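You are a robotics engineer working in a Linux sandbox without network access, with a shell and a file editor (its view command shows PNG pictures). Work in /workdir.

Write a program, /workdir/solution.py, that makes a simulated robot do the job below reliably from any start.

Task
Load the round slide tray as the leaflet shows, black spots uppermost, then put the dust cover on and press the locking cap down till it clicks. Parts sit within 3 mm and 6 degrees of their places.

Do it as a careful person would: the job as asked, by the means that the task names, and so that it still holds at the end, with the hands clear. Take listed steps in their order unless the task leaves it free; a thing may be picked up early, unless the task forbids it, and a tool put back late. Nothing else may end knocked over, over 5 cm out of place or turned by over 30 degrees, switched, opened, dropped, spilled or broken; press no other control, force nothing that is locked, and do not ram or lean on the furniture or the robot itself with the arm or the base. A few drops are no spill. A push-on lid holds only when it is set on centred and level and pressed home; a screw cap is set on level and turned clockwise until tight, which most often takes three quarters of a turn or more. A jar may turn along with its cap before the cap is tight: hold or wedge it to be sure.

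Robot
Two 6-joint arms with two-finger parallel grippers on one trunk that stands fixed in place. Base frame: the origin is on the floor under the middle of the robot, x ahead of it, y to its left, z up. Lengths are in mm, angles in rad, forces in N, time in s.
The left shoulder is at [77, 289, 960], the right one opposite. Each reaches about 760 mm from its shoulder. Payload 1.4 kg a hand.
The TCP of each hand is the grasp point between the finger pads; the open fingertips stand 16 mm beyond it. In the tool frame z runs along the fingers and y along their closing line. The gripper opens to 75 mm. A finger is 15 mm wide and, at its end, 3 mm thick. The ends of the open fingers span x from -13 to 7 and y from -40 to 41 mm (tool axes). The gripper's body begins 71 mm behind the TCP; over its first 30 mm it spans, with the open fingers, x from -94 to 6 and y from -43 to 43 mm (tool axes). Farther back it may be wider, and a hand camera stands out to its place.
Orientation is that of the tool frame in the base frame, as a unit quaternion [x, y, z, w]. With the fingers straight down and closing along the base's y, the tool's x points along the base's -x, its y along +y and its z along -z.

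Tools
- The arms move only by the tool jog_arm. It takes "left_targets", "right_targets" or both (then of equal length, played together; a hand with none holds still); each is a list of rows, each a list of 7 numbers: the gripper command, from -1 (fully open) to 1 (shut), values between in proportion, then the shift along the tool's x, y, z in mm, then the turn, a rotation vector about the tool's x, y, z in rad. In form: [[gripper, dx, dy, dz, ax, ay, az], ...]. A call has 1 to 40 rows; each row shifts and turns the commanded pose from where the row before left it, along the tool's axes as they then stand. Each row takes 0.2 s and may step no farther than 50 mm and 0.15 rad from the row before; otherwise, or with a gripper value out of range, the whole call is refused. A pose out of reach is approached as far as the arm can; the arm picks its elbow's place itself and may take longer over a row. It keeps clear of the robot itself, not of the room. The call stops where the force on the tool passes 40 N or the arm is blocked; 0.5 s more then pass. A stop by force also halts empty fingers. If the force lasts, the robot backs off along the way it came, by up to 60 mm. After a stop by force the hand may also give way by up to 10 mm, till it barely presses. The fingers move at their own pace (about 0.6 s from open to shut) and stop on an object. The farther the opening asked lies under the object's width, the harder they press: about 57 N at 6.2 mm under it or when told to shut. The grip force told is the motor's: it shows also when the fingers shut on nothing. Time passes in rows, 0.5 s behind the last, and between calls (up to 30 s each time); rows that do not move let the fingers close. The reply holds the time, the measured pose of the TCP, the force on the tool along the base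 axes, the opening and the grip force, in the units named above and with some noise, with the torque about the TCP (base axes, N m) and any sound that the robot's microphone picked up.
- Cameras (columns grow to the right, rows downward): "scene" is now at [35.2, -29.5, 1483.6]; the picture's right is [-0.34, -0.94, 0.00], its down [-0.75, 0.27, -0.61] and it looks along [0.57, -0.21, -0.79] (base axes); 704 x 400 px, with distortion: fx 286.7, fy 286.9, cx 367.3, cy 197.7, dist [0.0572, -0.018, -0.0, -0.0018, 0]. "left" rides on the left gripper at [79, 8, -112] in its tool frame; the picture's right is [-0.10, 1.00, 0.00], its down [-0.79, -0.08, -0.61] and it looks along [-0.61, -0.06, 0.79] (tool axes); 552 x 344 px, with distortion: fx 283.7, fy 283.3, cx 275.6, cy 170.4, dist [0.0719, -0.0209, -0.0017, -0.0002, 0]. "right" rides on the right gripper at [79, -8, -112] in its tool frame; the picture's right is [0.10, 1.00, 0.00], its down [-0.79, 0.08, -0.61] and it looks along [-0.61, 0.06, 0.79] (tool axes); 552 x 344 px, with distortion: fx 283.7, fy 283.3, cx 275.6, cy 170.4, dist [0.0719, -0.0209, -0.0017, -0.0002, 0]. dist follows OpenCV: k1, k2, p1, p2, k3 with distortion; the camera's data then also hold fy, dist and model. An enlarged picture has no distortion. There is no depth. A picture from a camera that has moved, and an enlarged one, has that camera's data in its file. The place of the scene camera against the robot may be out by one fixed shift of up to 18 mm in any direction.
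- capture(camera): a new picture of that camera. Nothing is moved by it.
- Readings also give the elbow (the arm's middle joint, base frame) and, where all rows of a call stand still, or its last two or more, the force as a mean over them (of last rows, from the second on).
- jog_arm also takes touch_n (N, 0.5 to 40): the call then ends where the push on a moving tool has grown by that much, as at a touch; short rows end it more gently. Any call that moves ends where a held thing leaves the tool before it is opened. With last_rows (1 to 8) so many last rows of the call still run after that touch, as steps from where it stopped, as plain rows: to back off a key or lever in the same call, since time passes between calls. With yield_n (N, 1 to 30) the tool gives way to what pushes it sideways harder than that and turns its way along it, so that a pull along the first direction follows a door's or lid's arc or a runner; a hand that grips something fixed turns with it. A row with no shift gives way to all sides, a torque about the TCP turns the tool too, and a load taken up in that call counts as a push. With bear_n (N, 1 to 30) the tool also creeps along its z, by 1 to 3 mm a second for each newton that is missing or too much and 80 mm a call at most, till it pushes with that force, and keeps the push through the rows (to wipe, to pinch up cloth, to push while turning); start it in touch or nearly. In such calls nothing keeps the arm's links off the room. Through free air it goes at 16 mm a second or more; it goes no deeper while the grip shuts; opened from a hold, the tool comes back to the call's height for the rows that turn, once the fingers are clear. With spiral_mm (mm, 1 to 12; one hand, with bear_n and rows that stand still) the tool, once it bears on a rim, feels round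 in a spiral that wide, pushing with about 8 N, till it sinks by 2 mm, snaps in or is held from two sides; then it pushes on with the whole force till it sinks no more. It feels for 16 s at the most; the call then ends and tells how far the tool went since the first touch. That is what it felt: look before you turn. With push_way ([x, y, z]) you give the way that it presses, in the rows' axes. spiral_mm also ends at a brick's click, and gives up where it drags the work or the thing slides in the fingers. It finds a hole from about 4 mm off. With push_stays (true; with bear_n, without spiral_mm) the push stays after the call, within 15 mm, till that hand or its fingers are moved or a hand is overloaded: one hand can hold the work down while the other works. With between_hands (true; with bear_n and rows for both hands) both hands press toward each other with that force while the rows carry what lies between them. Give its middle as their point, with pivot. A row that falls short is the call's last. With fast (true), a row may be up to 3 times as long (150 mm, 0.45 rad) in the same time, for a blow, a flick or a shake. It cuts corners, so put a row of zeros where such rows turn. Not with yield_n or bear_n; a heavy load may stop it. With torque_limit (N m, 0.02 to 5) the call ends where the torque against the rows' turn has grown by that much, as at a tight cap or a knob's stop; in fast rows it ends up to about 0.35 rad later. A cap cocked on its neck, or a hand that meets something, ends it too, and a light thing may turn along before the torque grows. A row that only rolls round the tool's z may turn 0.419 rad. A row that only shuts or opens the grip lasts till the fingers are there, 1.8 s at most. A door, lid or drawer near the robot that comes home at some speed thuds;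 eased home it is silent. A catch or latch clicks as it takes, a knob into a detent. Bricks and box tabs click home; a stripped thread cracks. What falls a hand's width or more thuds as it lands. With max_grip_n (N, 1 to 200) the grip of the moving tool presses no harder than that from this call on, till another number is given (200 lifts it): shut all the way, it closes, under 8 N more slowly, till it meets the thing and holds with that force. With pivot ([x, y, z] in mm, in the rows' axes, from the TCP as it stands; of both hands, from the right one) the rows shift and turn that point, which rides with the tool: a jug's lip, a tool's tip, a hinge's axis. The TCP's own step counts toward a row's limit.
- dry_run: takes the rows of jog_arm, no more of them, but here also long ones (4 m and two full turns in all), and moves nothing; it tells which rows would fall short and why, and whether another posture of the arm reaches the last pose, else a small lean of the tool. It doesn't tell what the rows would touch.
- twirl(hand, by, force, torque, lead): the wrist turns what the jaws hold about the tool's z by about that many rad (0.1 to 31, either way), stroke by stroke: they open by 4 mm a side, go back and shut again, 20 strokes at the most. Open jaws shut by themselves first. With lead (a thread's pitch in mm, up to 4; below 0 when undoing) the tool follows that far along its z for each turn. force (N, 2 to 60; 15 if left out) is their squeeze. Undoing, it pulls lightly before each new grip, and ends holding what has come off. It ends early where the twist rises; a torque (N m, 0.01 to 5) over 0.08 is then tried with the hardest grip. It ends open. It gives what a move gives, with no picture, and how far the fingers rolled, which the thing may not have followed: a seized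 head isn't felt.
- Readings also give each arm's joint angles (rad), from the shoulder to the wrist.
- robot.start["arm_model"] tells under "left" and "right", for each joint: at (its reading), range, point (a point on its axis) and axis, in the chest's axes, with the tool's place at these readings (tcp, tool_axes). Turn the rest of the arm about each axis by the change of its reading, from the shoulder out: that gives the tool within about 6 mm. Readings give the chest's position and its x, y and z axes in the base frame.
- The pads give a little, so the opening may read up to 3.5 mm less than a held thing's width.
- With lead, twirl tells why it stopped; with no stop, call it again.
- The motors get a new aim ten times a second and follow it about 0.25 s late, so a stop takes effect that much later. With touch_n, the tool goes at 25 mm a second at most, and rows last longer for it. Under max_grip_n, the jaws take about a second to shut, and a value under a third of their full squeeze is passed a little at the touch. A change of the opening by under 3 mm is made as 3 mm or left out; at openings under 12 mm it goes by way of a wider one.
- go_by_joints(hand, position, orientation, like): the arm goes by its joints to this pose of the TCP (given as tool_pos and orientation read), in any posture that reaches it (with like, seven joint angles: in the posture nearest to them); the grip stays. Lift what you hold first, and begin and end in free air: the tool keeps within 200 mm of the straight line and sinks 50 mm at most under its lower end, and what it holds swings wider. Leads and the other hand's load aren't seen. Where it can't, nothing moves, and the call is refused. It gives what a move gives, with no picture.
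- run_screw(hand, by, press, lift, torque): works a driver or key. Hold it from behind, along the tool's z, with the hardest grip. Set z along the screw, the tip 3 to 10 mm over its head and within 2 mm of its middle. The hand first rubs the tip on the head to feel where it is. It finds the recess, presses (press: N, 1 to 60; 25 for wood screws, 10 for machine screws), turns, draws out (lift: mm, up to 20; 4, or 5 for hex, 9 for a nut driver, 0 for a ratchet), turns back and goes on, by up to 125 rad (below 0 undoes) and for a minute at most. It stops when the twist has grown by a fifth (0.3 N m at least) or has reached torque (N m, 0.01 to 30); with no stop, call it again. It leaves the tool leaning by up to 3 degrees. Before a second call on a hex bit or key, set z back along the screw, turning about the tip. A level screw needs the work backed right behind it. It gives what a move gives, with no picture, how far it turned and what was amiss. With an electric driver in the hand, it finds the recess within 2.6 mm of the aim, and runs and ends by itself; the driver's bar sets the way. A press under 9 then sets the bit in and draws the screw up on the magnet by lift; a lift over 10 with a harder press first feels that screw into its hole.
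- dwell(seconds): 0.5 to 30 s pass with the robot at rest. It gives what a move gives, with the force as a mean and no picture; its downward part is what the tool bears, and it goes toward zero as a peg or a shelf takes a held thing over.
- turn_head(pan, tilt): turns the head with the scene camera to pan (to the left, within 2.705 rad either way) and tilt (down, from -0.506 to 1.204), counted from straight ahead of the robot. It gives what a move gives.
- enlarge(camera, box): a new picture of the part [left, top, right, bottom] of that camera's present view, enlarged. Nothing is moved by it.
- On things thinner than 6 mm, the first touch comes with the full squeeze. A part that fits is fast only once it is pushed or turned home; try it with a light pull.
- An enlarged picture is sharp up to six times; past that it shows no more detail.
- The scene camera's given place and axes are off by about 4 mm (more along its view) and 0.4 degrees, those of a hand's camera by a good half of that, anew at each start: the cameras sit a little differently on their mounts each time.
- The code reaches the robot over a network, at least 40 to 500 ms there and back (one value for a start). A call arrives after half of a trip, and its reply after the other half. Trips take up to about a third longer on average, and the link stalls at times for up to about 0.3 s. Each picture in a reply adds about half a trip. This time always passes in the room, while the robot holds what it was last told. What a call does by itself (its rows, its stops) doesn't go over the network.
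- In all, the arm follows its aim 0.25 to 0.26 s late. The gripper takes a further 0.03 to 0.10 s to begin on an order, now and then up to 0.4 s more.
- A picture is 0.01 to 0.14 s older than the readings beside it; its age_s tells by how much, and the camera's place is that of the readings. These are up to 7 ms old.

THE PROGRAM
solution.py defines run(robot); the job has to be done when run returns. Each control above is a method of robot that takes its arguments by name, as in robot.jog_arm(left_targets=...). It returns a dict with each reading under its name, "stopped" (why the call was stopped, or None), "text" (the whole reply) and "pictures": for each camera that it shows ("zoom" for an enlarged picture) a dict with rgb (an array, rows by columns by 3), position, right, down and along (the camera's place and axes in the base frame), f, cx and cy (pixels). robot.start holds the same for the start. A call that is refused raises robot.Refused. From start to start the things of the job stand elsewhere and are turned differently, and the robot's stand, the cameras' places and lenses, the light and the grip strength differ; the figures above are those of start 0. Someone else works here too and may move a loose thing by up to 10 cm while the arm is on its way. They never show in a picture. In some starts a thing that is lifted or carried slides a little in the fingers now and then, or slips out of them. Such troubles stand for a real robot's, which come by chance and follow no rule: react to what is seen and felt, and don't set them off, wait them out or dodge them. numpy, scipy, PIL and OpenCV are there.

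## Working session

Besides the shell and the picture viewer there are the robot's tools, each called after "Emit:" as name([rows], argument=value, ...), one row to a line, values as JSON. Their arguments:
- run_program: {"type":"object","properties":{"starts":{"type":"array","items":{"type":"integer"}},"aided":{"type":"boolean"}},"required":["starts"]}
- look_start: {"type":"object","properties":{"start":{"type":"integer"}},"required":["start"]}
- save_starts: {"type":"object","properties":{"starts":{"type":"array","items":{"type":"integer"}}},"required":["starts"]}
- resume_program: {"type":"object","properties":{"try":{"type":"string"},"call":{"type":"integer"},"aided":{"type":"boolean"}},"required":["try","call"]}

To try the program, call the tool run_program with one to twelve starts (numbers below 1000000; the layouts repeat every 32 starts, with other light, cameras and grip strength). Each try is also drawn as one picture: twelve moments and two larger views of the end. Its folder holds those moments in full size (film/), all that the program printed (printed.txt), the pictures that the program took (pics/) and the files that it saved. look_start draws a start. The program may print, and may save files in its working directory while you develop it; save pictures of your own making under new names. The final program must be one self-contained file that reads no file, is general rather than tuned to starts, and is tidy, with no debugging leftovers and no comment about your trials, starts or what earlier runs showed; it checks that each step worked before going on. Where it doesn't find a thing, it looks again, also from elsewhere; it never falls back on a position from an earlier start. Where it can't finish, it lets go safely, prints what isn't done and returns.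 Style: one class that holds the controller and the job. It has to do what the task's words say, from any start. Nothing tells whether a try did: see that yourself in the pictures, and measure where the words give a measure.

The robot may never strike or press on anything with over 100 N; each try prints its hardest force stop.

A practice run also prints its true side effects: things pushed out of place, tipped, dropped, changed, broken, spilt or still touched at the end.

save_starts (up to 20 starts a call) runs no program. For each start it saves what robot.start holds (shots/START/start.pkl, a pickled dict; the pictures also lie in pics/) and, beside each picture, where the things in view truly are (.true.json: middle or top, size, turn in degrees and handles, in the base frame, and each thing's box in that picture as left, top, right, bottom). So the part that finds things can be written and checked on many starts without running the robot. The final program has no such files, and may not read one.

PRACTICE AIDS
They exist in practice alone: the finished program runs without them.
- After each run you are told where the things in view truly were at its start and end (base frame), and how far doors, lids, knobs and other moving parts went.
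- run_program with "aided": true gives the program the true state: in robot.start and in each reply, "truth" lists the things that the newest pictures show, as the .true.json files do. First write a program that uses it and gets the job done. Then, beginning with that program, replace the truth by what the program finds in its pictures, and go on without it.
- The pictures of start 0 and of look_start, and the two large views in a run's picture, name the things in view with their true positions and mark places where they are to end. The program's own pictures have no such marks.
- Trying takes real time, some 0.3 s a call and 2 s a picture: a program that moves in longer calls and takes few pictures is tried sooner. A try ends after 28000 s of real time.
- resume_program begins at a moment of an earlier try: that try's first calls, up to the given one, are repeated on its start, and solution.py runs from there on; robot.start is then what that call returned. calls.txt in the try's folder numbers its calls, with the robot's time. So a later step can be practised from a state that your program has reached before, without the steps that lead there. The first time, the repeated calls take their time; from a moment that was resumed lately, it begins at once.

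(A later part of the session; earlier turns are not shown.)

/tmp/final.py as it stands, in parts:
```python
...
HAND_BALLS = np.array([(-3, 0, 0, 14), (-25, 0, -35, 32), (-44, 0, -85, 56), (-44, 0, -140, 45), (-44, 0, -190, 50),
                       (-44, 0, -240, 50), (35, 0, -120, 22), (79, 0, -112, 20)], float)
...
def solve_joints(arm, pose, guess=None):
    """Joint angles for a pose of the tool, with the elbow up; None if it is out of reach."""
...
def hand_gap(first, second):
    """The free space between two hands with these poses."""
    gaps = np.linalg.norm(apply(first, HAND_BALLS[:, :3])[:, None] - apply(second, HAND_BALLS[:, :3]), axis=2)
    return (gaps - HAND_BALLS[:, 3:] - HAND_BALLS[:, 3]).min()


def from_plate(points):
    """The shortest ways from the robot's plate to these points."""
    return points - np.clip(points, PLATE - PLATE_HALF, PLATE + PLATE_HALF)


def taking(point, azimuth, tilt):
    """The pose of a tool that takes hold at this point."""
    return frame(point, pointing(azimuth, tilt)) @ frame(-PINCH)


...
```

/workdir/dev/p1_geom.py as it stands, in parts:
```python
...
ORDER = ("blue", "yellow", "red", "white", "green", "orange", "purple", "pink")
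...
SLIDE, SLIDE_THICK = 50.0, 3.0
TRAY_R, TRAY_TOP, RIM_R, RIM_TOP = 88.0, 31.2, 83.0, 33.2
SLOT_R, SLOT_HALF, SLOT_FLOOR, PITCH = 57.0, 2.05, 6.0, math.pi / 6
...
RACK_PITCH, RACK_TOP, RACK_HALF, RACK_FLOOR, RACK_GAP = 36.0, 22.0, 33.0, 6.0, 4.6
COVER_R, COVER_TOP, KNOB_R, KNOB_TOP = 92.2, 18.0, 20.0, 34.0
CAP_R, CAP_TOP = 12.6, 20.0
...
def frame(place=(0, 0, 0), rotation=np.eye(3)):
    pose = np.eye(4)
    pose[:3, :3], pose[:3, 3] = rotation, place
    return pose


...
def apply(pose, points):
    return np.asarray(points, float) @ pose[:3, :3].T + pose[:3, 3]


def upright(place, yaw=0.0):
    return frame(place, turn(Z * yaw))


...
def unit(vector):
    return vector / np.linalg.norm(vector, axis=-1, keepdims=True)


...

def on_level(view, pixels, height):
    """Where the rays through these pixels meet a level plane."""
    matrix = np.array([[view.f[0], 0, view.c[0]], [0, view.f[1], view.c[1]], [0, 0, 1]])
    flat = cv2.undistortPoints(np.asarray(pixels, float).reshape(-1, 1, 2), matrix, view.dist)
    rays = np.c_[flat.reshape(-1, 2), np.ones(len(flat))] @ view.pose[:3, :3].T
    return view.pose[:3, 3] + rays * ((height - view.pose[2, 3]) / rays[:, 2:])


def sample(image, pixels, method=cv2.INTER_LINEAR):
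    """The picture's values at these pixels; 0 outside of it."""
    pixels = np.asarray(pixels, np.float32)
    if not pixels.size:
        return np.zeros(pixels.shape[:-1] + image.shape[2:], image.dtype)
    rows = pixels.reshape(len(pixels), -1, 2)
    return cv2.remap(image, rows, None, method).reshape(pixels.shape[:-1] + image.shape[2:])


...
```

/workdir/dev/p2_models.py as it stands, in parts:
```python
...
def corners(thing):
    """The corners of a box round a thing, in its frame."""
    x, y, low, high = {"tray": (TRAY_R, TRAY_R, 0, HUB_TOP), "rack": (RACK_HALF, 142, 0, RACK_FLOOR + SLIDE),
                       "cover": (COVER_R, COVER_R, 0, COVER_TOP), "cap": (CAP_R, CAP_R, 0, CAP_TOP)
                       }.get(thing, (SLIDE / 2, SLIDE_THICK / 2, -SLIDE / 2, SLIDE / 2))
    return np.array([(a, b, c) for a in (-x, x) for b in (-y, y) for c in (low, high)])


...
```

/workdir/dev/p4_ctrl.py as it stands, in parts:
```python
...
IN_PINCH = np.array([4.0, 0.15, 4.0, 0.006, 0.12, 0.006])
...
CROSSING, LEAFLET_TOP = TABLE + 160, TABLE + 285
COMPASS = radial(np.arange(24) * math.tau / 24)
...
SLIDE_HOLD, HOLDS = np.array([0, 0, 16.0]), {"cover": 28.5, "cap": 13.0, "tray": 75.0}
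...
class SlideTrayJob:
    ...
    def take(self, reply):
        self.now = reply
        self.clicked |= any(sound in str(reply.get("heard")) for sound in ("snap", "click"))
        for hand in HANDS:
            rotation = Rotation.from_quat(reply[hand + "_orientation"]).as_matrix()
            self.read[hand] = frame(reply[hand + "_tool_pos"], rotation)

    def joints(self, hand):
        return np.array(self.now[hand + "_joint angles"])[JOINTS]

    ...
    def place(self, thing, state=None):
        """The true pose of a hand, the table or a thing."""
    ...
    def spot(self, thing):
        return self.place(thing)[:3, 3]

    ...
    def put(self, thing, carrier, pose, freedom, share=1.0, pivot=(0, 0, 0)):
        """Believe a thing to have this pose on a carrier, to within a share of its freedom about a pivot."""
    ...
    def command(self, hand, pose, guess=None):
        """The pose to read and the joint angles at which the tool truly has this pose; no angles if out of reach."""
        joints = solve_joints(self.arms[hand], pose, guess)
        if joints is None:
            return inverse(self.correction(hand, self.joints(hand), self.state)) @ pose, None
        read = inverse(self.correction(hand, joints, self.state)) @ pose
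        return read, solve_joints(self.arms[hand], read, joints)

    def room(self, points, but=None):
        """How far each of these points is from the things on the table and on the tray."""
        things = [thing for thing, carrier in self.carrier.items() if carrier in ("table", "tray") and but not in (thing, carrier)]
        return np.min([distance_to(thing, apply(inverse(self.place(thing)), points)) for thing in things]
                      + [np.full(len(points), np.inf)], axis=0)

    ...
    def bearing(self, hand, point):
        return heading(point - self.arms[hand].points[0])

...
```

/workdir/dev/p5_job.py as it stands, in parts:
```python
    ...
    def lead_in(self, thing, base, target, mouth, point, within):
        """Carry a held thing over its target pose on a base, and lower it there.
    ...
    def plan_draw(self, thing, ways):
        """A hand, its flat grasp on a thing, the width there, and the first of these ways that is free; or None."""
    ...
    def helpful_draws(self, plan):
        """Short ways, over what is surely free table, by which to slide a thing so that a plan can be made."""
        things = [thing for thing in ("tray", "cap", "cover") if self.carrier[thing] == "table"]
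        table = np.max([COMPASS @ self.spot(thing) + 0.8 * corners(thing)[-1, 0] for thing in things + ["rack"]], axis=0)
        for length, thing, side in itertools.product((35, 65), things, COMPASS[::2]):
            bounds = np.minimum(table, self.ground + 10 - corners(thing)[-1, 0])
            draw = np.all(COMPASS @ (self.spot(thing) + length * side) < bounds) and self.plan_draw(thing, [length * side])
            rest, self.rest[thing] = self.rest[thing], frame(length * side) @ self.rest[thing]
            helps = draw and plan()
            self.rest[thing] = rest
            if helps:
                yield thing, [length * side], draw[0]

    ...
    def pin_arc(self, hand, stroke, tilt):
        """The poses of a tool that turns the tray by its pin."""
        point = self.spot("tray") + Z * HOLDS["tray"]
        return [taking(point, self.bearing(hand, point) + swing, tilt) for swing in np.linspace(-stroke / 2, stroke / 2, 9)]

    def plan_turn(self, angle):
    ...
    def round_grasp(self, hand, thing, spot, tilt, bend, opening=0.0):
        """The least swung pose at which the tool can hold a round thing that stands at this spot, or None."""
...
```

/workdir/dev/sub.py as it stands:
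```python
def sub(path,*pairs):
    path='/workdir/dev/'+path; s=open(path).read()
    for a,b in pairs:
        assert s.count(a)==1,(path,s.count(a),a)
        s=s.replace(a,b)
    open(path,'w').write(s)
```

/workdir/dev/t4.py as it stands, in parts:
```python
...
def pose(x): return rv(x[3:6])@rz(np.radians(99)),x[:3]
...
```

```bash
cd /workdir && sed -n 1400,1714p solution.py
```

```text
                    if self.reachable(hand, *poses[::2], backed(poses[0], 80), backed(poses[-1], 60), bend=bend):
                        return hand, np.clip(angle, -most, most), tilt
        raise RuntimeError("no arm can turn the tray")

    def turn_tray(self, angle):
        """Lift the tray a little by its pin and turn it on its place, by as much of this angle as one stroke allows."""
        hand, stroke, tilt = self.plan_turn(angle)
        self.park(OTHER[hand])
        self.grip(hand, 40)
        self.reach(hand, backed(self.pin_arc(hand, stroke, tilt)[0], 80))
        self.check(hand, "tray")
        poses = self.pin_arc(hand, stroke, tilt)
        self.close_on(hand, "tray", poses[0], WIDTHS["tray"], (2, 2, 2.5))
        before, lead = self.place(hand), self.lead[hand]
        last = frame(np.clip(self.home["tray"] - self.spot("tray"), -15, 15)) @ poses[-1]
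        self.astray.add("tray")
        self.lead[hand] = lead + np.r_[7 * radial(np.array(self.bearing(hand, before[:3, 3]))) + 15 * Z, 0, 0, 0]
        self.settle(hand, raised(poses[0], 5), (4, 4, 2.5), (), twist=0.1)
        heave = self.lead[hand] - lead
        self.move(hand, *(raised(pose, 5) for pose in poses[1:]), pace=30)
        self.settle(hand, raised(last, 5), (3, 3, 4), (), twist=0.1)
        self.move(hand, raised(last, -4), pace=6)
        self.lead[hand] = self.lead[hand] - heave
        self.move(hand, last)
        self.put("tray", "table", self.place(hand) @ inverse(before) @ self.place("tray"), ON_TABLE, 0.4)
        self.astray.discard("tray")
        self.grip(hand, 40)
        self.move(hand, backed(self.place(hand), 60))
        self.inspect(hand, "tray", stroke / 2)

    # ------------------------------------------------------------ the slides

    def facings(self, hand, tilt, bend):
        """The swings, from the line of the arm, at which it can set a slide into the tray."""
        tray, swings = self.spot("tray"), []
        for swing in np.arange(-40, 41, 10) * DEG:
            azimuth = self.bearing(hand, tray) + swing
            pose = taking(apply(upright(tray, azimuth + math.pi) @ seat(0), SLIDE_HOLD), azimuth, tilt)
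            if self.reachable(hand, pose, raised(pose, 90), bend=bend):
                swings.append(swing)
        return swings

    def slide_grasp(self, hand, slide, tilt):
        """The tool's pose at a slide that stands with this pose, pointing along it and away from the arm."""
        bearing = self.bearing(hand, slide[:3, 3])
        return taking(apply(slide, SLIDE_HOLD), bearing + wrap(2 * (heading(slide[:3, 0]) - bearing)) / 2, tilt)

    def can_pinch(self, hand, slide, tilt, bend):
        grasp = self.slide_grasp(hand, slide, tilt)
        return self.reachable(hand, grasp, backed(grasp, 55), raised(grasp, 70), bend=bend)

    def turn_for(self, hand, slot, swings):
        """By how much the tray must be turned for this slot to face the hand at one of these swings."""
        swing = wrap(heading((self.place("tray") @ seat(slot))[:3, 0]) - self.bearing(hand, self.spot("tray")))
        return 0.0 if np.abs(np.array(swings) - swing).min() < 0.09 else wrap(swings[-1 - (len(swings) > 2)] - swing)

    def plan_slide(self, slot, slide):
        """How best to load a slide that has this pose: the hand, its tilt, the turn the tray needs first, no relay."""
        ways = []
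        for bend, least, steepest in ((0.8, 4, 55), (0.55, 3, 60), (0.45, 1, 65)):
            for hand, tilt in itertools.product(HANDS, np.arange(10, steepest + 1, 5) * DEG):
                swings = self.facings(hand, tilt, bend) if self.can_pinch(hand, slide, tilt, bend) else []
                if len(swings) >= least:
                    angle = self.turn_for(hand, slot, swings)
                    askew = abs(wrap(2 * (heading(slide[:3, 0]) - self.bearing(hand, slide[:3, 3])))) / 2
                    cost = abs(tilt - 25 * DEG) + 0.3 * askew - 0.04 * len(swings) + 0.15 * bool(angle)
                    ways.append((cost, hand, tilt, angle, None))
            if ways:
                return min(ways)[1:]
        return None

    def plan_relay(self, slot):
        """How to move a slide to a free slot of the rack from which it can be loaded: hand, tilt, no turn, that slot."""
        for index in sorted(set(range(8)) - set(self.racked), key=lambda index: abs(index - 3.5)):
            slides = self.place(ORDER[slot]), self.place("rack") @ berth(index)
            for tilt, hand in itertools.product(np.r_[25:66:5, 20:-21:-5] * DEG, HANDS):
                if all(self.can_pinch(hand, slide, tilt, 0.45) for slide in slides):
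                    if self.plan_slide(slot, slides[1]):
                        return hand, tilt, 0.0, index
                    break
        return None

    def pick_slide(self, hand, colour, tilt):
        """Pinch a standing slide near its top and lift it out."""
        base = self.carrier[colour]
        self.park(OTHER[hand])
        self.grip(hand, 24 if base == "rack" else 14)
        self.reach(hand, backed(self.slide_grasp(hand, self.place(colour), tilt), 55))
        self.check(hand, base, colour)
        grasp = self.slide_grasp(hand, self.place(colour), tilt)
        self.close_on(hand, colour, grasp, SLIDE_THICK, (2.0, 1.0, 2.0))
        self.check(hand, base)
        tool = self.place(hand)
        local = inverse(tool) @ self.place(colour)
        if np.linalg.norm(apply(local, SLIDE_HOLD) - PINCH) > 9:
            raise InterruptedError(f"the {hand} hand is not where the {colour} slide is")
        up = unit(local[:3, 2] * [1, 0, 1])
        self.origin[colour] = base, self.rest[colour]
        self.put(colour, hand, tool @ frame(local[:3, 3] * [1, 0, 1], np.c_[np.cross(Y, up), Y, up]), IN_PINCH, 0.3, SLIDE_HOLD)
        self.move(hand, raised(grasp, 25), raised(grasp, 70))

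    def insert_slide(self, slot):
        """Lower the held slide into its slot, a little toward the outer wall; put it back if the slot faces away."""
        colour = ORDER[slot]
        hand, goal = self.carrier[colour], self.carrying(colour, self.place("tray") @ seat(slot))
        swing = wrap(heading(goal[:3, 1]) - math.pi / 2 - self.bearing(hand, self.spot("tray")))
        if abs(swing) > 55 * DEG or not all(self.in_range(hand, raised(goal, rise), 0.03, 0.35) for rise in (0, 90)):
            return self.put_back(hand)
        self.lead_in(colour, "tray", seat(slot) @ frame(-0.4 * X), RIM_TOP - SLOT_FLOOR, -Z * SLIDE / 2, (1.0, 0.7))
        self.release(colour, "tray", seat(slot))

    def seated(self, slot):
        if slot not in self.loaded or ORDER[slot] in self.astray:
            return False
        miss = inverse(self.place("tray") @ seat(slot)) @ self.place(ORDER[slot])
        return np.linalg.norm(miss[:3, 3]) < 2.5 and miss[2, 2] > math.cos(5 * DEG)

    def load(self, slot):
        """Do what this slot's slide needs next, until it is seen to sit in it."""
        colour = ORDER[slot]
        for _ in range(12):
            if self.seated(slot):
                return
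            if self.carrier[colour] in HANDS:
                self.insert_slide(slot)
                continue
            self.draw_near("tray")
            plan = self.make_way(lambda: self.plan_slide(slot, self.place(colour)) or self.plan_relay(slot))
            if not plan:
                raise RuntimeError(f"no arm can take the {colour} slide to the tray")
            hand, tilt, angle, relay = plan
            if angle:
                self.turn_tray(angle)
                continue
            self.pick_slide(hand, colour, tilt)
            if relay is not None:
                self.origin[colour] = "rack", berth(relay)
                self.put_back(hand)
        raise RuntimeError(f"the {colour} slide could not be seated")

    # ------------------------------------------------------------ the cover and the cap

    def round_grasp(self, hand, thing, spot, tilt, bend, opening=0.0):
        """The least swung pose at which the tool can hold a round thing that stands at this spot, or None."""
        point = spot + Z * HOLDS[thing]
        for swing in sorted(np.arange(-90, 91, 15) * DEG, key=abs):
            pose = taking(point, self.bearing(hand, point) + swing, tilt)
            fingers = apply(pose, [(x, side * (opening / 2 + 6), 8) for x in (0, -20) for side in (1, -1)])
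            if (not opening or self.room(fingers, thing).min() > 10) and self.reachable(
                    hand, pose, backed(pose, 50), raised(pose, 70), bend=bend):
                return pose
        return None

    def plan_round(self, thing):
        """The hand and tilt that best suit taking a round thing to the pin, or None."""
        for bend in (0.8, 0.55):
            for tilt in sorted(np.arange(-45, 56, 5) * DEG, key=lambda tilt: abs(tilt - 16 * DEG)):
                for hand in self.nearest(thing):
                    if max(self.distance(hand, thing), self.distance(hand, "tray")) < 760 and all(
                            self.round_grasp(hand, thing, spot, tilt, bend, opening) is not None for spot, opening in
                            ((self.spot(thing), WIDTHS[thing] + 20), (self.spot("tray") + Z * ON_TRAY[thing], 0))):
                        return hand, tilt
        return None

    def way_out(self, thing, spot, gap):
        """The shortest level way that takes a round thing this far from the robot's plate, over free ground if it can."""
        ways, radius = np.vstack([length * COMPASS for length in range(0, 200, 10)]), corners(thing)[-1, 0]
        ways = ways[np.linalg.norm(from_plate(spot + ways)[:, :2], axis=1) > gap]
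        free = np.minimum(self.room(spot + ways, thing) - 5, (self.ground - (spot + ways) @ COMPASS.T).min(1))
        return ways[np.argmin(np.linalg.norm(ways, axis=1) + 3 * np.maximum(radius - free, 0) * ways.any(1))]

    def draw_out(self):
        """While the cover's knob is too near the robot's plate, slide the cover out with the fingertips on its top."""
        for _ in range(4):
            hand, spot = self.nearest("cover")[0], self.spot("cover")
            if self.carrier["cover"] != "table" or np.linalg.norm(from_plate(spot)[:2]) > 42:
                return
            way = self.way_out("cover", spot, 58)
            poses = (self.round_grasp(hand, "cover", spot + 75 * side, 0.0, 0.55) for side in COMPASS[np.argsort(-COMPASS @ way)])
            pose = next((pose for pose in poses if pose is not None), None)
            if pose is None:
                return
            self.park(OTHER[hand])
            self.grip(hand, 0)
            self.reach(hand, raised(pose, 50))
            self.check(hand, "cover")
            self.settle(hand, pose, (3, 3, 2), (12,))
            self.astray.add("cover")
            self.move(hand, raised(pose, -11), frame(way + 20 * unit(way)) @ raised(pose, -11), pace=6)
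            self.move(hand, raised(self.place(hand), 70))
            self.find("cover")

    def pick_round(self, hand, thing, tilt):
        """Grip the cover by its knob or the cap by its sides, and lift it clear of the robot."""
        hold, width = HOLDS[thing], WIDTHS[thing]
        self.park(OTHER[hand])
        self.grip(hand, width + 20)
        azimuth = heading(self.round_grasp(hand, thing, self.spot(thing), tilt, 0.55, width + 20)[:3, 1]) - math.pi / 2
        self.inspect(hand, thing, wrap(azimuth - self.bearing(hand, self.spot(thing))), tilt, 230)
        grasp = taking(self.spot(thing) + Z * hold, azimuth, tilt)
        if not self.reachable(hand, grasp, slack=0.05, bend=0.45):
            raise InterruptedError(f"the {thing} must be taken in another way")
        self.reach(hand, backed(grasp, 50))
        self.check(hand, thing)
        grasp = taking(self.spot(thing) + Z * hold, azimuth, tilt)
        self.close_on(hand, thing, grasp, width, (1.5, 1.5, 1.5))
        pose = self.place(thing)
        pose = pose @ upright(0 * Z, azimuth - heading(pose[:3, 0]))
        self.origin[thing] = self.carrier[thing], inverse(self.place(self.carrier[thing])) @ pose
        aside = apply(inverse(self.place(hand)), apply(pose, Z * hold))[1]
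        self.put(thing, hand, frame(-aside * self.place(hand)[:3, 1]) @ pose, IN_GRIP, 0.4, Z * hold)
        way = self.way_out(thing, pose[:3, 3], corners(thing)[-1, 0] + 15)
        if way.any():
            self.settle(hand, raised(grasp, 25), (5, 5, 3), (), twist=0.1)
            self.move(hand, frame(way) @ raised(grasp, 25), pace=8)
        self.move(hand, frame(way) @ raised(grasp, 65))

    def set_on_pin(self, thing, mouth):
        """Take the cover or the cap, unless it is in a hand already, and lower it over the pin; gives its target."""
        if self.carrier[thing] not in HANDS:
            self.draw_near("tray")
            self.draw_near(thing)
            plan = self.make_way(lambda: self.plan_round(thing))
            if not plan:
                raise RuntimeError(f"no arm can take the {thing} to the tray")
            self.pick_round(plan[0], thing, plan[1])
        hand, spot = self.carrier[thing], self.spot("tray") + Z * ON_TRAY[thing]
        tool = self.place(hand)
        tilt = math.atan2(-tool[2, 0], -tool[2, 2])
        goal = self.round_grasp(hand, thing, spot, tilt, 0.4)
        if goal is None:
            self.put_back(hand)
            raise InterruptedError(f"the {hand} arm can't take the {thing} to the tray")
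        yaw = heading(self.place(thing)[:3, 0]) + heading(goal[:3, 1]) - heading(tool[:3, 1])
        target = inverse(self.place("tray")) @ upright(spot, yaw)
        self.lead_in(thing, "tray", target, mouth - ON_TRAY[thing], Z * 10, (1.0, 1.0))
        return target

    def on_tray(self, thing):
        """Whether the cover or the cap is seen to sit level, centred and right down on the tray."""
        if self.carrier.get(thing) != "tray" or thing in self.astray:
            return False
        pose = inverse(self.place("tray")) @ self.place(thing)
        return np.linalg.norm(pose[:3, 3] - Z * ON_TRAY[thing]) < 4.5 and pose[2, 2] > math.cos(4 * DEG)

    def fit_cover(self):
        if not self.on_tray("cover"):
            self.draw_out()
            self.release("cover", "tray", self.set_on_pin("cover", PIN_TOP - 16))
        if not self.on_tray("cover"):
            raise InterruptedError("the cover does not sit right")

    def lock_cap(self):
        """Set the cap on the pin and press it ever harder, until it clicks."""
        if self.clicked and self.carrier["cap"] == "tray":
            return
        self.clicked = False
        target = self.set_on_pin("cap", PIN_TOP)
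        hand = self.carrier["cap"]
        for depth in range(12, 100, 12):
            if self.clicked or self.now[hand + "_wrist_force"][2] > 30:
                break
            self.move(hand, self.carrying("cap", raised(self.place("tray") @ target, -depth)))
        self.move(hand, self.carrying("cap", raised(self.place("tray") @ target, 1)))
        if not self.clicked:
            raise InterruptedError("the cap did not click")
        self.release("cap", "tray", target)

    # ------------------------------------------------------------ the job

    def persist(self, step, *details):
        """Do a step; after a mishap get clear, find what has gone astray and go on from there."""
        for attempt in range(8):
            try:
                if attempt:
                    self.withdraw()
                for thing in [thing for thing in THINGS if thing in self.astray and step != self.survey]:
                    self.find(thing)
                return step(*details)
            except InterruptedError as mishap:
                print(f"Mishap: {mishap}.")
        raise RuntimeError("too many mishaps")

    def let_go(self):
        """Leave off safely: put back what is held, as far as that works, and take the hands away."""
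        for hand in HANDS:
            try:
                self.astray.clear()
                self.persist(self.put_back, hand)
                self.withdraw()
                self.park(hand)
            except (RuntimeError, InterruptedError, self.robot.Refused) as trouble:
                print(f"The {hand} hand could not get clear: {trouble}.")

    def undone(self):
        steps = [f"loading the {colour} slide" for slot, colour in enumerate(ORDER) if not self.seated(slot)]
        steps += [] if self.on_tray("cover") else ["putting the cover on"]
        return steps + ([] if self.clicked and self.on_tray("cap") else ["locking the cap"])

    def work(self):
        try:
            self.persist(self.survey)
            for slot in range(len(ORDER)):
                self.persist(self.load, slot)
            self.persist(self.fit_cover)
            self.persist(self.lock_cap)
        except (RuntimeError, self.robot.Refused) as trouble:
            print(f"Gave up: {trouble}.")
        undone = self.undone()
        self.let_go()
        print("Not done: " + ", ".join(undone) + "." if undone else "The tray is loaded, covered and locked.")


def run(robot):
    SlideTrayJob(robot).work()
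```

```bash
cd /workdir && cat > dev/unused.py <<'EOF'
import ast,re,sys,collections
s=open('/workdir/solution.py').read()
t=ast.parse(s)
defs=[]
for n in t.body:
    if isinstance(n,(ast.FunctionDef,ast.ClassDef)):
        defs.append(n.name)
        if isinstance(n,ast.ClassDef):
            defs+= [m.name for m in n.body if isinstance(m,ast.FunctionDef)]
    elif isinstance(n,ast.Assign):
        for x in ast.walk(n.targets[0]):
            if isinstance(x,ast.Name): defs.append(x.id)
    elif isinstance(n,(ast.Import,ast.ImportFrom)):
        defs+=[(a.asname or a.name) for a in n.names]
uses=collections.Counter()
for x in ast.walk(t):
    if isinstance(x,ast.Name) and isinstance(x.ctx,ast.Load): uses[x.id]+=1
    if isinstance(x,ast.Attribute): uses[x.attr]+=1
print('unused',[d for d in defs if not uses[d]])
# unused locals / args
for f in ast.walk(t):
    if isinstance(f,ast.FunctionDef):
        st={x.id for x in ast.walk(f) if isinstance(x,ast.Name) and isinstance(x.ctx,ast.Store)}|{a.arg for a in f.args.args}
        ld={x.id for x in ast.walk(f) if isinstance(x,ast.Name) and isinstance(x.ctx,ast.Load)}
        u=st-ld-{'_','self'}
        if u: print(f.name,u)
print('long',[(i+1,len(l)) for i,l in enumerate(s.split('\n')) if len(l)>130])
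print('>120',sum(len(l)>120 for l in s.split('\n')))
EOF
python3 dev/unused.py; grep -n "trace\|open(\|pickle\|truth" solution.py; ls runs | tail -5; cat dev/sub.py; grep -n "self.trace" dev/sol.py | wc -l
```

```text
unused ['KNOB_TOP', 'on_level', '__init__', 'run']
long [(1044, 131)]
>120 21
042_start141
042_start143
043_start128
043_start137
043_start143
def sub(path,*pairs):
    path='/workdir/dev/'+path; s=open(path).read()
    for a,b in pairs:
        assert s.count(a)==1,(path,s.count(a),a)
        s=s.replace(a,b)
    open(path,'w').write(s)
24
```

```bash
cd /workdir/dev && grep -ln "on_level\|KNOB_TOP" *.py; awk 'length>120 {print FILENAME":"FNR": "$0}' p[1-5]_*.py | grep -v "self.trace"; grep -n -B1 -A1 "self.trace" p[1-5]_*.py | head -120
```

```text
p1_geom.py
sol.py
sol_v1.py
p2_models.py:149:     """By how many slots this pose of the tray must be turned to suit the red mark and the slides, if seen from above."""
p3_arm.py:15:     + [HAND_BALLS[-1, :3] + 20 * unit(np.array(way)) for way in itertools.product((-1, 0, 1), repeat=3) if any(way)]), axis=0)
p4_ctrl.py:83:         return {round(self.rest[colour][1, 3] / RACK_PITCH + 3.5): colour for colour in ORDER if self.carrier[colour] == "rack"}
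p4_ctrl.py:141:         """Believe a thing that has slipped to be in its place on the tray if it was over it, else where it came from."""
p4_ctrl.py:411:         things = [thing for thing, carrier in self.carrier.items() if carrier in ("table", "tray") and but not in (thing, carrier)]
p4_ctrl.py:424:             to_leaflets = np.maximum((self.ground - balls @ COMPASS.T).min(1) + 0.25 * heights, balls[:, 2] - LEAFLET_TOP)
p4_ctrl.py:425:             to_rest = np.min([heights + 15 * low, self.room(balls, but), np.linalg.norm(from_plate(balls), axis=1)], axis=0)
p4_ctrl.py:433:         if joints is None or joints[2] < bend or np.minimum(joints - arm.limits[:, 0], arm.limits[:, 1] - joints).min() < slack:
p4_ctrl.py:435:         to_foot = np.linalg.norm((apply(read, HAND_BALLS[:, :3]) - arm.points[0])[:, :2], axis=1) - 50 - HAND_BALLS[:, 3]
p4_ctrl.py:476:             self.take(self.robot.jog_arm(**{hand + "_targets": np.round(rows[first:first + 40], 6).tolist()}, **options))
p4_ctrl.py:511:         joints = [solve_joints(arm, self.aim[hand], self.joints(hand))] + [self.command(hand, stop)[1] for stop in stops]
p5_job.py:36:                 if np.linalg.norm(self.spot(other) - pose[:3, 3]) > 45 or hand_gap(self.place(other), self.place(hand)) < 85:
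p5_job.py:104:             target = target @ upright(0 * Z, math.pi * ((self.place(base) @ target)[:3, 1] @ self.place(thing)[:3, 1] < 0))
p5_job.py:105:             self.lead_in(thing, base, target, (RIM_TOP if base == "tray" else RACK_TOP) - SLOT_FLOOR, -Z * SLIDE / 2, (1.0, 0.7))
p5_job.py:158:         table = np.max([COMPASS @ self.spot(thing) + 0.8 * corners(thing)[-1, 0] for thing in things + ["rack"]], axis=0)
p5_job.py:161:             draw = np.all(COMPASS @ (self.spot(thing) + length * side) < bounds) and self.plan_draw(thing, [length * side])
p5_job.py:209:         return [taking(point, self.bearing(hand, point) + swing, tilt) for swing in np.linspace(-stroke / 2, stroke / 2, 9)]
p5_job.py:292:         """How to move a slide to a free slot of the rack from which it can be loaded: hand, tilt, no turn, that slot."""
p5_job.py:318:         self.put(colour, hand, tool @ frame(local[:3, 3] * [1, 0, 1], np.c_[np.cross(Y, up), Y, up]), IN_PINCH, 0.3, SLIDE_HOLD)
p5_job.py:386:         """The shortest level way that takes a round thing this far from the robot's plate, over free ground if it can."""
p5_job.py:399:             poses = (self.round_grasp(hand, "cover", spot + 75 * side, 0.0, 0.55) for side in COMPASS[np.argsort(-COMPASS @ way)])
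p4_ctrl.py-191-                trust = np.linalg.solve(np.eye(6) + fit.firmness @ (slope @ self.doubt @ slope.T + noise), fit.firmness)
p4_ctrl.py:192:                self.trace("surprise", share, miss @ trust @ miss)
p4_ctrl.py-193-                if miss @ trust @ miss < 20:
--
p4_ctrl.py-279-        if in_sight(view, apply(self.place(thing), model(inverse(seen)[:3, 3])[:, :3])).sum() < 1.4 * SEEN[thing][0]:
p4_ctrl.py:280:            self.trace("out of sight", thing)
p4_ctrl.py-281-            return None
--
p4_ctrl.py-283-        fit = match(view, self.place(thing), model, spread)
p4_ctrl.py:284:        self.trace("fit", view, thing, fit, model)
p4_ctrl.py-285-        if fit.share < SEEN[thing][1]:
--
p4_ctrl.py-291-            if steps:
p4_ctrl.py:292:                self.trace("steps", steps)
p4_ctrl.py-293-                fit = match(view, fit.pose @ upright(0 * Z, steps * PITCH), model, spread)
--
p4_ctrl.py-368-        """Find a thing with the scene camera, first near where it was, or failing that with the hands' cameras."""
p4_ctrl.py:369:        self.trace("find", thing)
p4_ctrl.py-370-        squares = [(np.r_[self.spot(thing)[:2], TABLE], 200)] if thing in self.carrier else []
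--
p4_ctrl.py-477-            if self.now["stopped"] or "out of reach" in self.now["text"]:
p4_ctrl.py:478:                self.trace("stopped", self.now["stopped"])
p4_ctrl.py-479-                short = apart(self.aim[hand], self.read[hand])
--
p4_ctrl.py-520-        self.jog(hand, way, rest=3)
p4_ctrl.py:521:        self.trace("lag", apart(self.aim[hand], self.read[hand]))
p4_ctrl.py-522-        if apart(self.aim[hand], self.read[hand]) > 35:
--
p4_ctrl.py-539-            lean = turn_of(tool[:3, :3].T @ goal[:3, :3])
p4_ctrl.py:540:            self.trace("settle", gap, miss, lean)
p4_ctrl.py-541-            if not gap and np.all(np.abs(miss) <= within) and np.linalg.norm(lean) < twist:
--
p5_job.py-14-        read = self.grip(hand, 0)
p5_job.py:15:        self.trace("gripped", thing, read)
p5_job.py-16-        if not max(width - 5, 0.8) < read < 1.1 * width + 2.5:
--
p5_job.py-39-                return
p5_job.py:40:        self.trace("no watcher")
p5_job.py-41-
--
p5_job.py-66-                self.move(hand, self.carrying(thing, over(mouth - depth, shift)), pace=5)
p5_job.py:67:                self.trace("entered", depth, shift, miss(mouth - 13))
p5_job.py-68-                if not -6 < miss(mouth)[2] < -2.3:
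--
p5_job.py-72-                self.check(hand, base)
p5_job.py:73:                self.trace("down", miss(0))
p5_job.py-74-                if np.all(np.abs(miss(0)) < (7, 5, 9)):
--
p5_job.py-91-        self.watch(hand, *things)
p5_job.py:92:        self.trace("released", thing, step_of(inverse(self.place(base) @ target) @ self.place(thing)) * [1, 1, 1, 57, 57, 57])
p5_job.py-93-        if thing in self.astray:
--
p5_job.py-139-            grasp, width, way = plan[1:]
p5_job.py:140:            self.trace("drag", hand, thing, math.acos(-grasp[2, 2]) / DEG, width, way)
p5_job.py-141-            self.reach(hand, backed(grasp, 70))
--
p5_job.py-148-                gone = (self.spot(hand) - grasp[:3, 3]) * [1, 1, 0]
p5_job.py:149:                self.trace("gone", gone, self.now[hand + "_wrist_force"])
p5_job.py-150-            self.move(hand, frame(gone) @ grasp)
--
p5_job.py-223-        hand, stroke, tilt = self.plan_turn(angle)
p5_job.py:224:        self.trace("turn", hand, stroke / DEG, tilt / DEG)
p5_job.py-225-        self.park(OTHER[hand])
--
p5_job.py-238-        self.settle(hand, raised(last, 5), (3, 3, 4), (), twist=0.1)
p5_job.py:239:        self.trace("rise", apply(self.place(hand), PINCH) - apply(before, PINCH))
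p5_job.py-240-        self.move(hand, raised(last, -4), pace=6)
--
p5_job.py-242-        self.move(hand, last)
p5_job.py:243:        self.trace("rise", apply(self.place(hand), PINCH) - apply(before, PINCH))
p5_job.py-244-        self.put("tray", "table", self.place(hand) @ inverse(before) @ self.place("tray"), ON_TABLE, 0.4)
--
p5_job.py-350-            hand, tilt, angle, relay = plan
p5_job.py:351:            self.trace("plan", colour, hand, tilt / DEG, angle / DEG, relay)
p5_job.py-352-            if angle:
--
p5_job.py-402-                return
p5_job.py:403:            self.trace("draw out", hand, way)
p5_job.py-404-            self.park(OTHER[hand])
--
p5_job.py-446-                raise RuntimeError(f"no arm can take the {thing} to the tray")
p5_job.py:447:            self.trace("plan", thing, plan[0], plan[1] / DEG)
p5_job.py-448-            self.pick_round(plan[0], thing, plan[1])
--
p5_job.py-485-            self.move(hand, self.carrying("cap", raised(self.place("tray") @ target, -depth)))
p5_job.py:486:            self.trace("press", depth, self.now[hand + "_wrist_force"], self.spot("cap") - apply(self.place("tray"), target[:3, 3]))
p5_job.py-487-        self.move(hand, self.carrying("cap", raised(self.place("tray") @ target, 1)))
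--
p5_job.py-503-            except InterruptedError as mishap:
p5_job.py:504:                self.trace("MISHAP", mishap)
p5_job.py-505-                print(f"Mishap: {mishap}.")
--
p5_job.py-531-        except (RuntimeError, self.robot.Refused) as trouble:
p5_job.py:532:            self.trace("MISHAP", "GAVE UP", trouble)
p5_job.py-533-            print(f"Gave up: {trouble}.")
```

```bash
cd /workdir/dev && mkdir -p bak7 && cp p[1-5]_*.py bak7/ && cat > ed_tidy.py <<'EOF'
from sub import sub
import re
s=open('p1_geom.py').read()
i=s.index('def on_level'); j=s.index('def sample')
s=s[:i]+s[j:]
s=s.replace("COVER_R, COVER_TOP, KNOB_R, KNOB_TOP = 92.2, 18.0, 20.0, 34.0","COVER_R, COVER_TOP, KNOB_R = 92.2, 18.0, 20.0")
open('p1_geom.py','w').write(s)
sub('p2_models.py',('"""By how many slots this pose of the tray must be turned to suit the red mark and the slides, if seen from above."""',
 '"""By how many slots this pose of the tray must be turned to suit the red mark and the slides; 0 if seen flat."""'))
sub('p3_arm.py',('''    + [HAND_BALLS[-1, :3] + 20 * unit(np.array(way)) for way in itertools.product((-1, 0, 1), repeat=3) if any(way)]), axis=0)''',
'''    + [HAND_BALLS[-1, :3] + 20 * unit(np.array(way)) for way in itertools.product((-1, 0, 1), repeat=3) if any(way)]
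), axis=0)'''))
sub('p4_ctrl.py',
('''        return {round(self.rest[colour][1, 3] / RACK_PITCH + 3.5): colour for colour in ORDER if self.carrier[colour] == "rack"}''',
'''        return {round(self.rest[colour][1, 3] / RACK_PITCH + 3.5): colour
                for colour in ORDER if self.carrier[colour] == "rack"}'''),
('"""Believe a thing that has slipped to be in its place on the tray if it was over it, else where it came from."""',
 '"""Believe a thing that has slipped to be in its place on the tray if it was over it, else where it was."""'),
('''        things = [thing for thing, carrier in self.carrier.items() if carrier in ("table", "tray") and but not in (thing, carrier)]''',
'''        things = [thing for thing, carrier in self.carrier.items()
                  if carrier in ("table", "tray") and but not in (thing, carrier)]'''),
('''            to_leaflets = np.maximum((self.ground - balls @ COMPASS.T).min(1) + 0.25 * heights, balls[:, 2] - LEAFLET_TOP)
            to_rest = np.min([heights + 15 * low, self.room(balls, but), np.linalg.norm(from_plate(balls), axis=1)], axis=0)
''','''            to_edge = (self.ground - balls @ COMPASS.T).min(1)
            to_leaflets = np.maximum(to_edge + 0.25 * heights, balls[:, 2] - LEAFLET_TOP)
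            to_plate = np.linalg.norm(from_plate(balls), axis=1)
            to_rest = np.min([heights + 15 * low, self.room(balls, but), to_plate], axis=0)
'''),
('''        if joints is None or joints[2] < bend or np.minimum(joints - arm.limits[:, 0], arm.limits[:, 1] - joints).min() < slack:
            return False
        to_foot = np.linalg.norm((apply(read, HAND_BALLS[:, :3]) - arm.points[0])[:, :2], axis=1) - 50 - HAND_BALLS[:, 3]
''','''        if joints is None or joints[2] < bend:
            return False
        if np.minimum(joints - arm.limits[:, 0], arm.limits[:, 1] - joints).min() < slack:
            return False
        balls = apply(read, HAND_BALLS[:, :3])
        to_foot = np.linalg.norm((balls - arm.points[0])[:, :2], axis=1) - 50 - HAND_BALLS[:, 3]
'''),
('''            self.take(self.robot.jog_arm(**{hand + "_targets": np.round(rows[first:first + 40], 6).tolist()}, **options))
''','''            targets = {hand + "_targets": np.round(rows[first:first + 40], 6).tolist()}
            self.take(self.robot.jog_arm(**targets, **options))
'''),
('''        joints = [solve_joints(arm, self.aim[hand], self.joints(hand))] + [self.command(hand, stop)[1] for stop in stops]
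''','''        joints = [solve_joints(arm, self.aim[hand], self.joints(hand))]
        joints += [self.command(hand, stop)[1] for stop in stops]
'''))
sub('p5_job.py',
('''                if np.linalg.norm(self.spot(other) - pose[:3, 3]) > 45 or hand_gap(self.place(other), self.place(hand)) < 85:
''','''                crowded = hand_gap(self.place(other), self.place(hand)) < 85
                if crowded or np.linalg.norm(self.spot(other) - pose[:3, 3]) > 45:
'''),
('''            target = target @ upright(0 * Z, math.pi * ((self.place(base) @ target)[:3, 1] @ self.place(thing)[:3, 1] < 0))
            self.lead_in(thing, base, target, (RIM_TOP if base == "tray" else RACK_TOP) - SLOT_FLOOR, -Z * SLIDE / 2, (1.0, 0.7))
''','''            if (self.place(base) @ target)[:3, 1] @ self.place(thing)[:3, 1] < 0:
                target = target @ upright(0 * Z, math.pi)
            mouth = RIM_TOP - SLOT_FLOOR if base == "tray" else RACK_TOP - RACK_FLOOR
            self.lead_in(thing, base, target, mouth, -Z * SLIDE / 2, (1.0, 0.7))
'''),
('''        table = np.max([COMPASS @ self.spot(thing) + 0.8 * corners(thing)[-1, 0] for thing in things + ["rack"]], axis=0)
''','''        table = np.max([COMPASS @ self.spot(name) + 0.8 * corners(name)[-1, 0] for name in things + ["rack"]], axis=0)
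'''),
('''            draw = np.all(COMPASS @ (self.spot(thing) + length * side) < bounds) and self.plan_draw(thing, [length * side])
            rest, self.rest[thing] = self.rest[thing], frame(length * side) @ self.rest[thing]
''','''            way = length * side
            draw = np.all(COMPASS @ (self.spot(thing) + way) < bounds) and self.plan_draw(thing, [way])
            rest, self.rest[thing] = self.rest[thing], frame(way) @ self.rest[thing]
'''),
('''                yield thing, [length * side], draw[0]''','''                yield thing, [way], draw[0]'''),
('''        point = self.spot("tray") + Z * HOLDS["tray"]
        return [taking(point, self.bearing(hand, point) + swing, tilt) for swing in np.linspace(-stroke / 2, stroke / 2, 9)]
''','''        point, swings = self.spot("tray") + Z * HOLDS["tray"], np.linspace(-stroke / 2, stroke / 2, 9)
        return [taking(point, self.bearing(hand, point) + swing, tilt) for swing in swings]
'''),
('"""How to move a slide to a free slot of the rack from which it can be loaded: hand, tilt, no turn, that slot."""',
 '"""How to move a slide to a free slot of the rack, to be loaded from there: hand, tilt, no turn, that slot."""'),
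('''        self.put(colour, hand, tool @ frame(local[:3, 3] * [1, 0, 1], np.c_[np.cross(Y, up), Y, up]), IN_PINCH, 0.3, SLIDE_HOLD)
''','''        pinched = frame(local[:3, 3] * [1, 0, 1], np.c_[np.cross(Y, up), Y, up])
        self.put(colour, hand, tool @ pinched, IN_PINCH, 0.3, SLIDE_HOLD)
'''),
('"""The shortest level way that takes a round thing this far from the robot\'s plate, over free ground if it can."""',
 '"""The shortest level way that takes a round thing this far from the robot\'s plate, best over free ground."""'),
('''            poses = (self.round_grasp(hand, "cover", spot + 75 * side, 0.0, 0.55) for side in COMPASS[np.argsort(-COMPASS @ way)])
''','''            sides = COMPASS[np.argsort(-COMPASS @ way)]
            poses = (self.round_grasp(hand, "cover", spot + 75 * side, 0.0, 0.55) for side in sides)
'''))
EOF
python3 ed_tidy.py && sh build.sh && python3 final.py && python3 unused.py; awk 'length>120 {print FNR": "$0}' ../solution.py
```

```text
unused ['__init__', 'run']
long []
>120 0
```

Emit:
run_program(starts=[130,137,140])

```text
start 130: the program ran to its end; ended at 580 s after 367 calls; force stops 0; side effects: none; picture: runs/044_start130/film.png
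truly, at the start (base frame, mm): round slide tray middle [512.0, -29.0, 784.0], turned -136.0 degrees; blue slide middle [524.0, 234.0, 771.0], turned -110.0 degrees; yellow slide middle [560.0, 335.0, 771.0], turned -110.0 degrees; red slide middle [499.0, 166.0, 771.0], turned -110.0 degrees; white slide middle [585.0, 403.0, 771.0], turned -110.0 degrees; green slide middle [548.0, 302.0, 771.0], turned -110.0 degrees; orange slide middle [511.0, 200.0, 771.0], turned -110.0 degrees; purple slide middle [573.0, 369.0, 771.0], turned -110.0 degrees; pink slide middle [536.0, 268.0, 771.0], turned -110.0 degrees; dust cover middle [553.0, -307.0, 757.0], turned -74.0 degrees; locking cap middle [397.0, -245.0, 750.0], turned 12.0 degrees; black divider middle [445.0, 730.0, 756.0], turned -90.0 degrees
truly, at the end (base frame, mm): round slide tray middle [509.0, -33.0, 784.0], turned 52.0 degrees; blue slide middle [553.0, -69.0, 771.0], turned 52.0 degrees; yellow slide middle [530.0, -86.0, 771.0], turned 22.0 degrees; red slide middle [501.0, -89.0, 771.0], turned -8.0 degrees; white slide middle [474.0, -78.0, 771.0], turned -38.0 degrees; green slide middle [456.0, -54.0, 771.0], turned -68.0 degrees; orange slide middle [453.0, -25.0, 771.0], turned -98.0 degrees; purple slide middle [465.0, 2.0, 771.0], turned -129.0 degrees; pink slide middle [489.0, 20.0, 771.0], turned -158.0 degrees; dust cover middle [510.0, -33.0, 799.0], turned -51.0 degrees; locking cap middle [509.0, -33.0, 827.0], turned 34.0 degrees
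Mishap: the cover is not where it was.
The tray is loaded, covered and locked.

start 137: the program ran to its end; ended at 640 s after 400 calls; force stops 0; side effects: none; picture: runs/044_start137/film.png
truly, at the start (base frame, mm): round slide tray middle [553.0, -170.0, 784.0], turned -100.0 degrees; blue slide middle [513.0, 117.0, 771.0], turned -110.0 degrees; yellow slide middle [550.0, 218.0, 771.0], turned -110.0 degrees; red slide middle [487.0, 50.0, 771.0], turned -110.0 degrees; white slide middle [575.0, 286.0, 771.0], turned -110.0 degrees; green slide middle [538.0, 185.0, 771.0], turned -110.0 degrees; orange slide middle [500.0, 83.0, 771.0], turned -110.0 degrees; purple slide middle [563.0, 252.0, 771.0], turned -110.0 degrees; pink slide middle [525.0, 151.0, 771.0], turned -110.0 degrees; dust cover middle [525.0, -546.0, 757.0], turned -24.0 degrees; locking cap middle [419.0, -319.0, 750.0], turned -9.0 degrees; black divider middle [445.0, 580.0, 756.0], turned -90.0 degrees; front cover middle [535.0, 580.0, 756.0], turned -90.0 degrees; yellow ticket pad middle [448.0, 750.0, 758.0], turned -90.0 degrees; ribbed board middle [535.0, 665.0, 747.0], turned -90.0 degrees; slide sorter middle [531.0, 168.0, 751.0], turned -110.0 degrees
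truly, at the end (base frame, mm): round slide tray middle [549.0, -175.0, 784.0], turned 83.0 degrees; blue slide middle [605.0, -181.0, 771.0], turned 83.0 degrees; yellow slide middle [595.0, -209.0, 771.0], turned 53.0 degrees; red slide middle [572.0, -227.0, 771.0], turned 23.0 degrees; white slide middle [543.0, -232.0, 771.0], turned -7.0 degrees; green slide middle [515.0, -220.0, 771.0], turned -37.0 degrees; orange slide middle [497.0, -197.0, 771.0], turned -67.0 degrees; purple slide middle [493.0, -167.0, 771.0], turned -97.0 degrees; pink slide middle [503.0, -140.0, 771.0], turned -127.0 degrees; dust cover middle [550.0, -175.0, 799.0], turned 19.0 degrees; locking cap middle [549.0, -175.0, 827.0], turned 7.0 degrees; black divider middle [445.0, 580.0, 756.0], turned -90.0 degrees
Mishap: the tray is not where it was.
The tray is loaded, covered and locked.

start 140: the program ran to its end; ended at 681 s after 394 calls; force stops 0; side effects: none; picture: runs/044_start140/film.png
truly, at the start (base frame, mm): round slide tray middle [525.0, -131.0, 784.0], turned -33.0 degrees; blue slide middle [587.0, 110.0, 771.0], turned -62.0 degrees; yellow slide middle [536.0, 205.0, 771.0], turned -62.0 degrees; red slide middle [621.0, 47.0, 771.0], turned -62.0 degrees; white slide middle [501.0, 269.0, 771.0], turned -62.0 degrees; green slide middle [553.0, 173.0, 771.0], turned -62.0 degrees; orange slide middle [604.0, 78.0, 771.0], turned -62.0 degrees; purple slide middle [518.0, 237.0, 771.0], turned -62.0 degrees; pink slide middle [570.0, 142.0, 771.0], turned -62.0 degrees; dust cover middle [492.0, -486.0, 757.0], turned 0.0 degrees; locking cap middle [439.0, -326.0, 750.0], turned 106.0 degrees; black divider middle [445.0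, 630.0, 756.0], turned -90.0 degrees; front cover middle [535.0, 630.0, 756.0], turned -90.0 degrees; ribbed board middle [535.0, 715.0, 747.0], turned -90.0 degrees; yellow ticket pad middle [448.0, 800.0, 758.0], turned -90.0 degrees
truly, at the end (base frame, mm): round slide tray middle [522.0, -135.0, 784.0], turned 64.0 degrees; blue slide middle [573.0, -159.0, 771.0], turned 64.0 degrees; yellow slide middle [554.0, -181.0, 771.0], turned 34.0 degrees; red slide middle [526.0, -191.0, 771.0], turned 4.0 degrees; white slide middle [497.0, -185.0, 771.0], turned -26.0 degrees; green slide middle [475.0, -166.0, 771.0], turned -56.0 degrees; orange slide middle [465.0, -139.0, 771.0], turned -86.0 degrees; purple slide middle [471.0, -110.0, 771.0], turned -116.0 degrees; pink slide middle [489.0, -87.0, 771.0], turned -146.0 degrees; dust cover middle [521.0, -134.0, 799.0], turned 43.0 degrees; locking cap middle [522.0, -135.0, 827.0], turned 130.0 degrees; black divider middle [445.0, 630.0, 756.0], turned -90.0 degrees
The tray is loaded, covered and locked.
```

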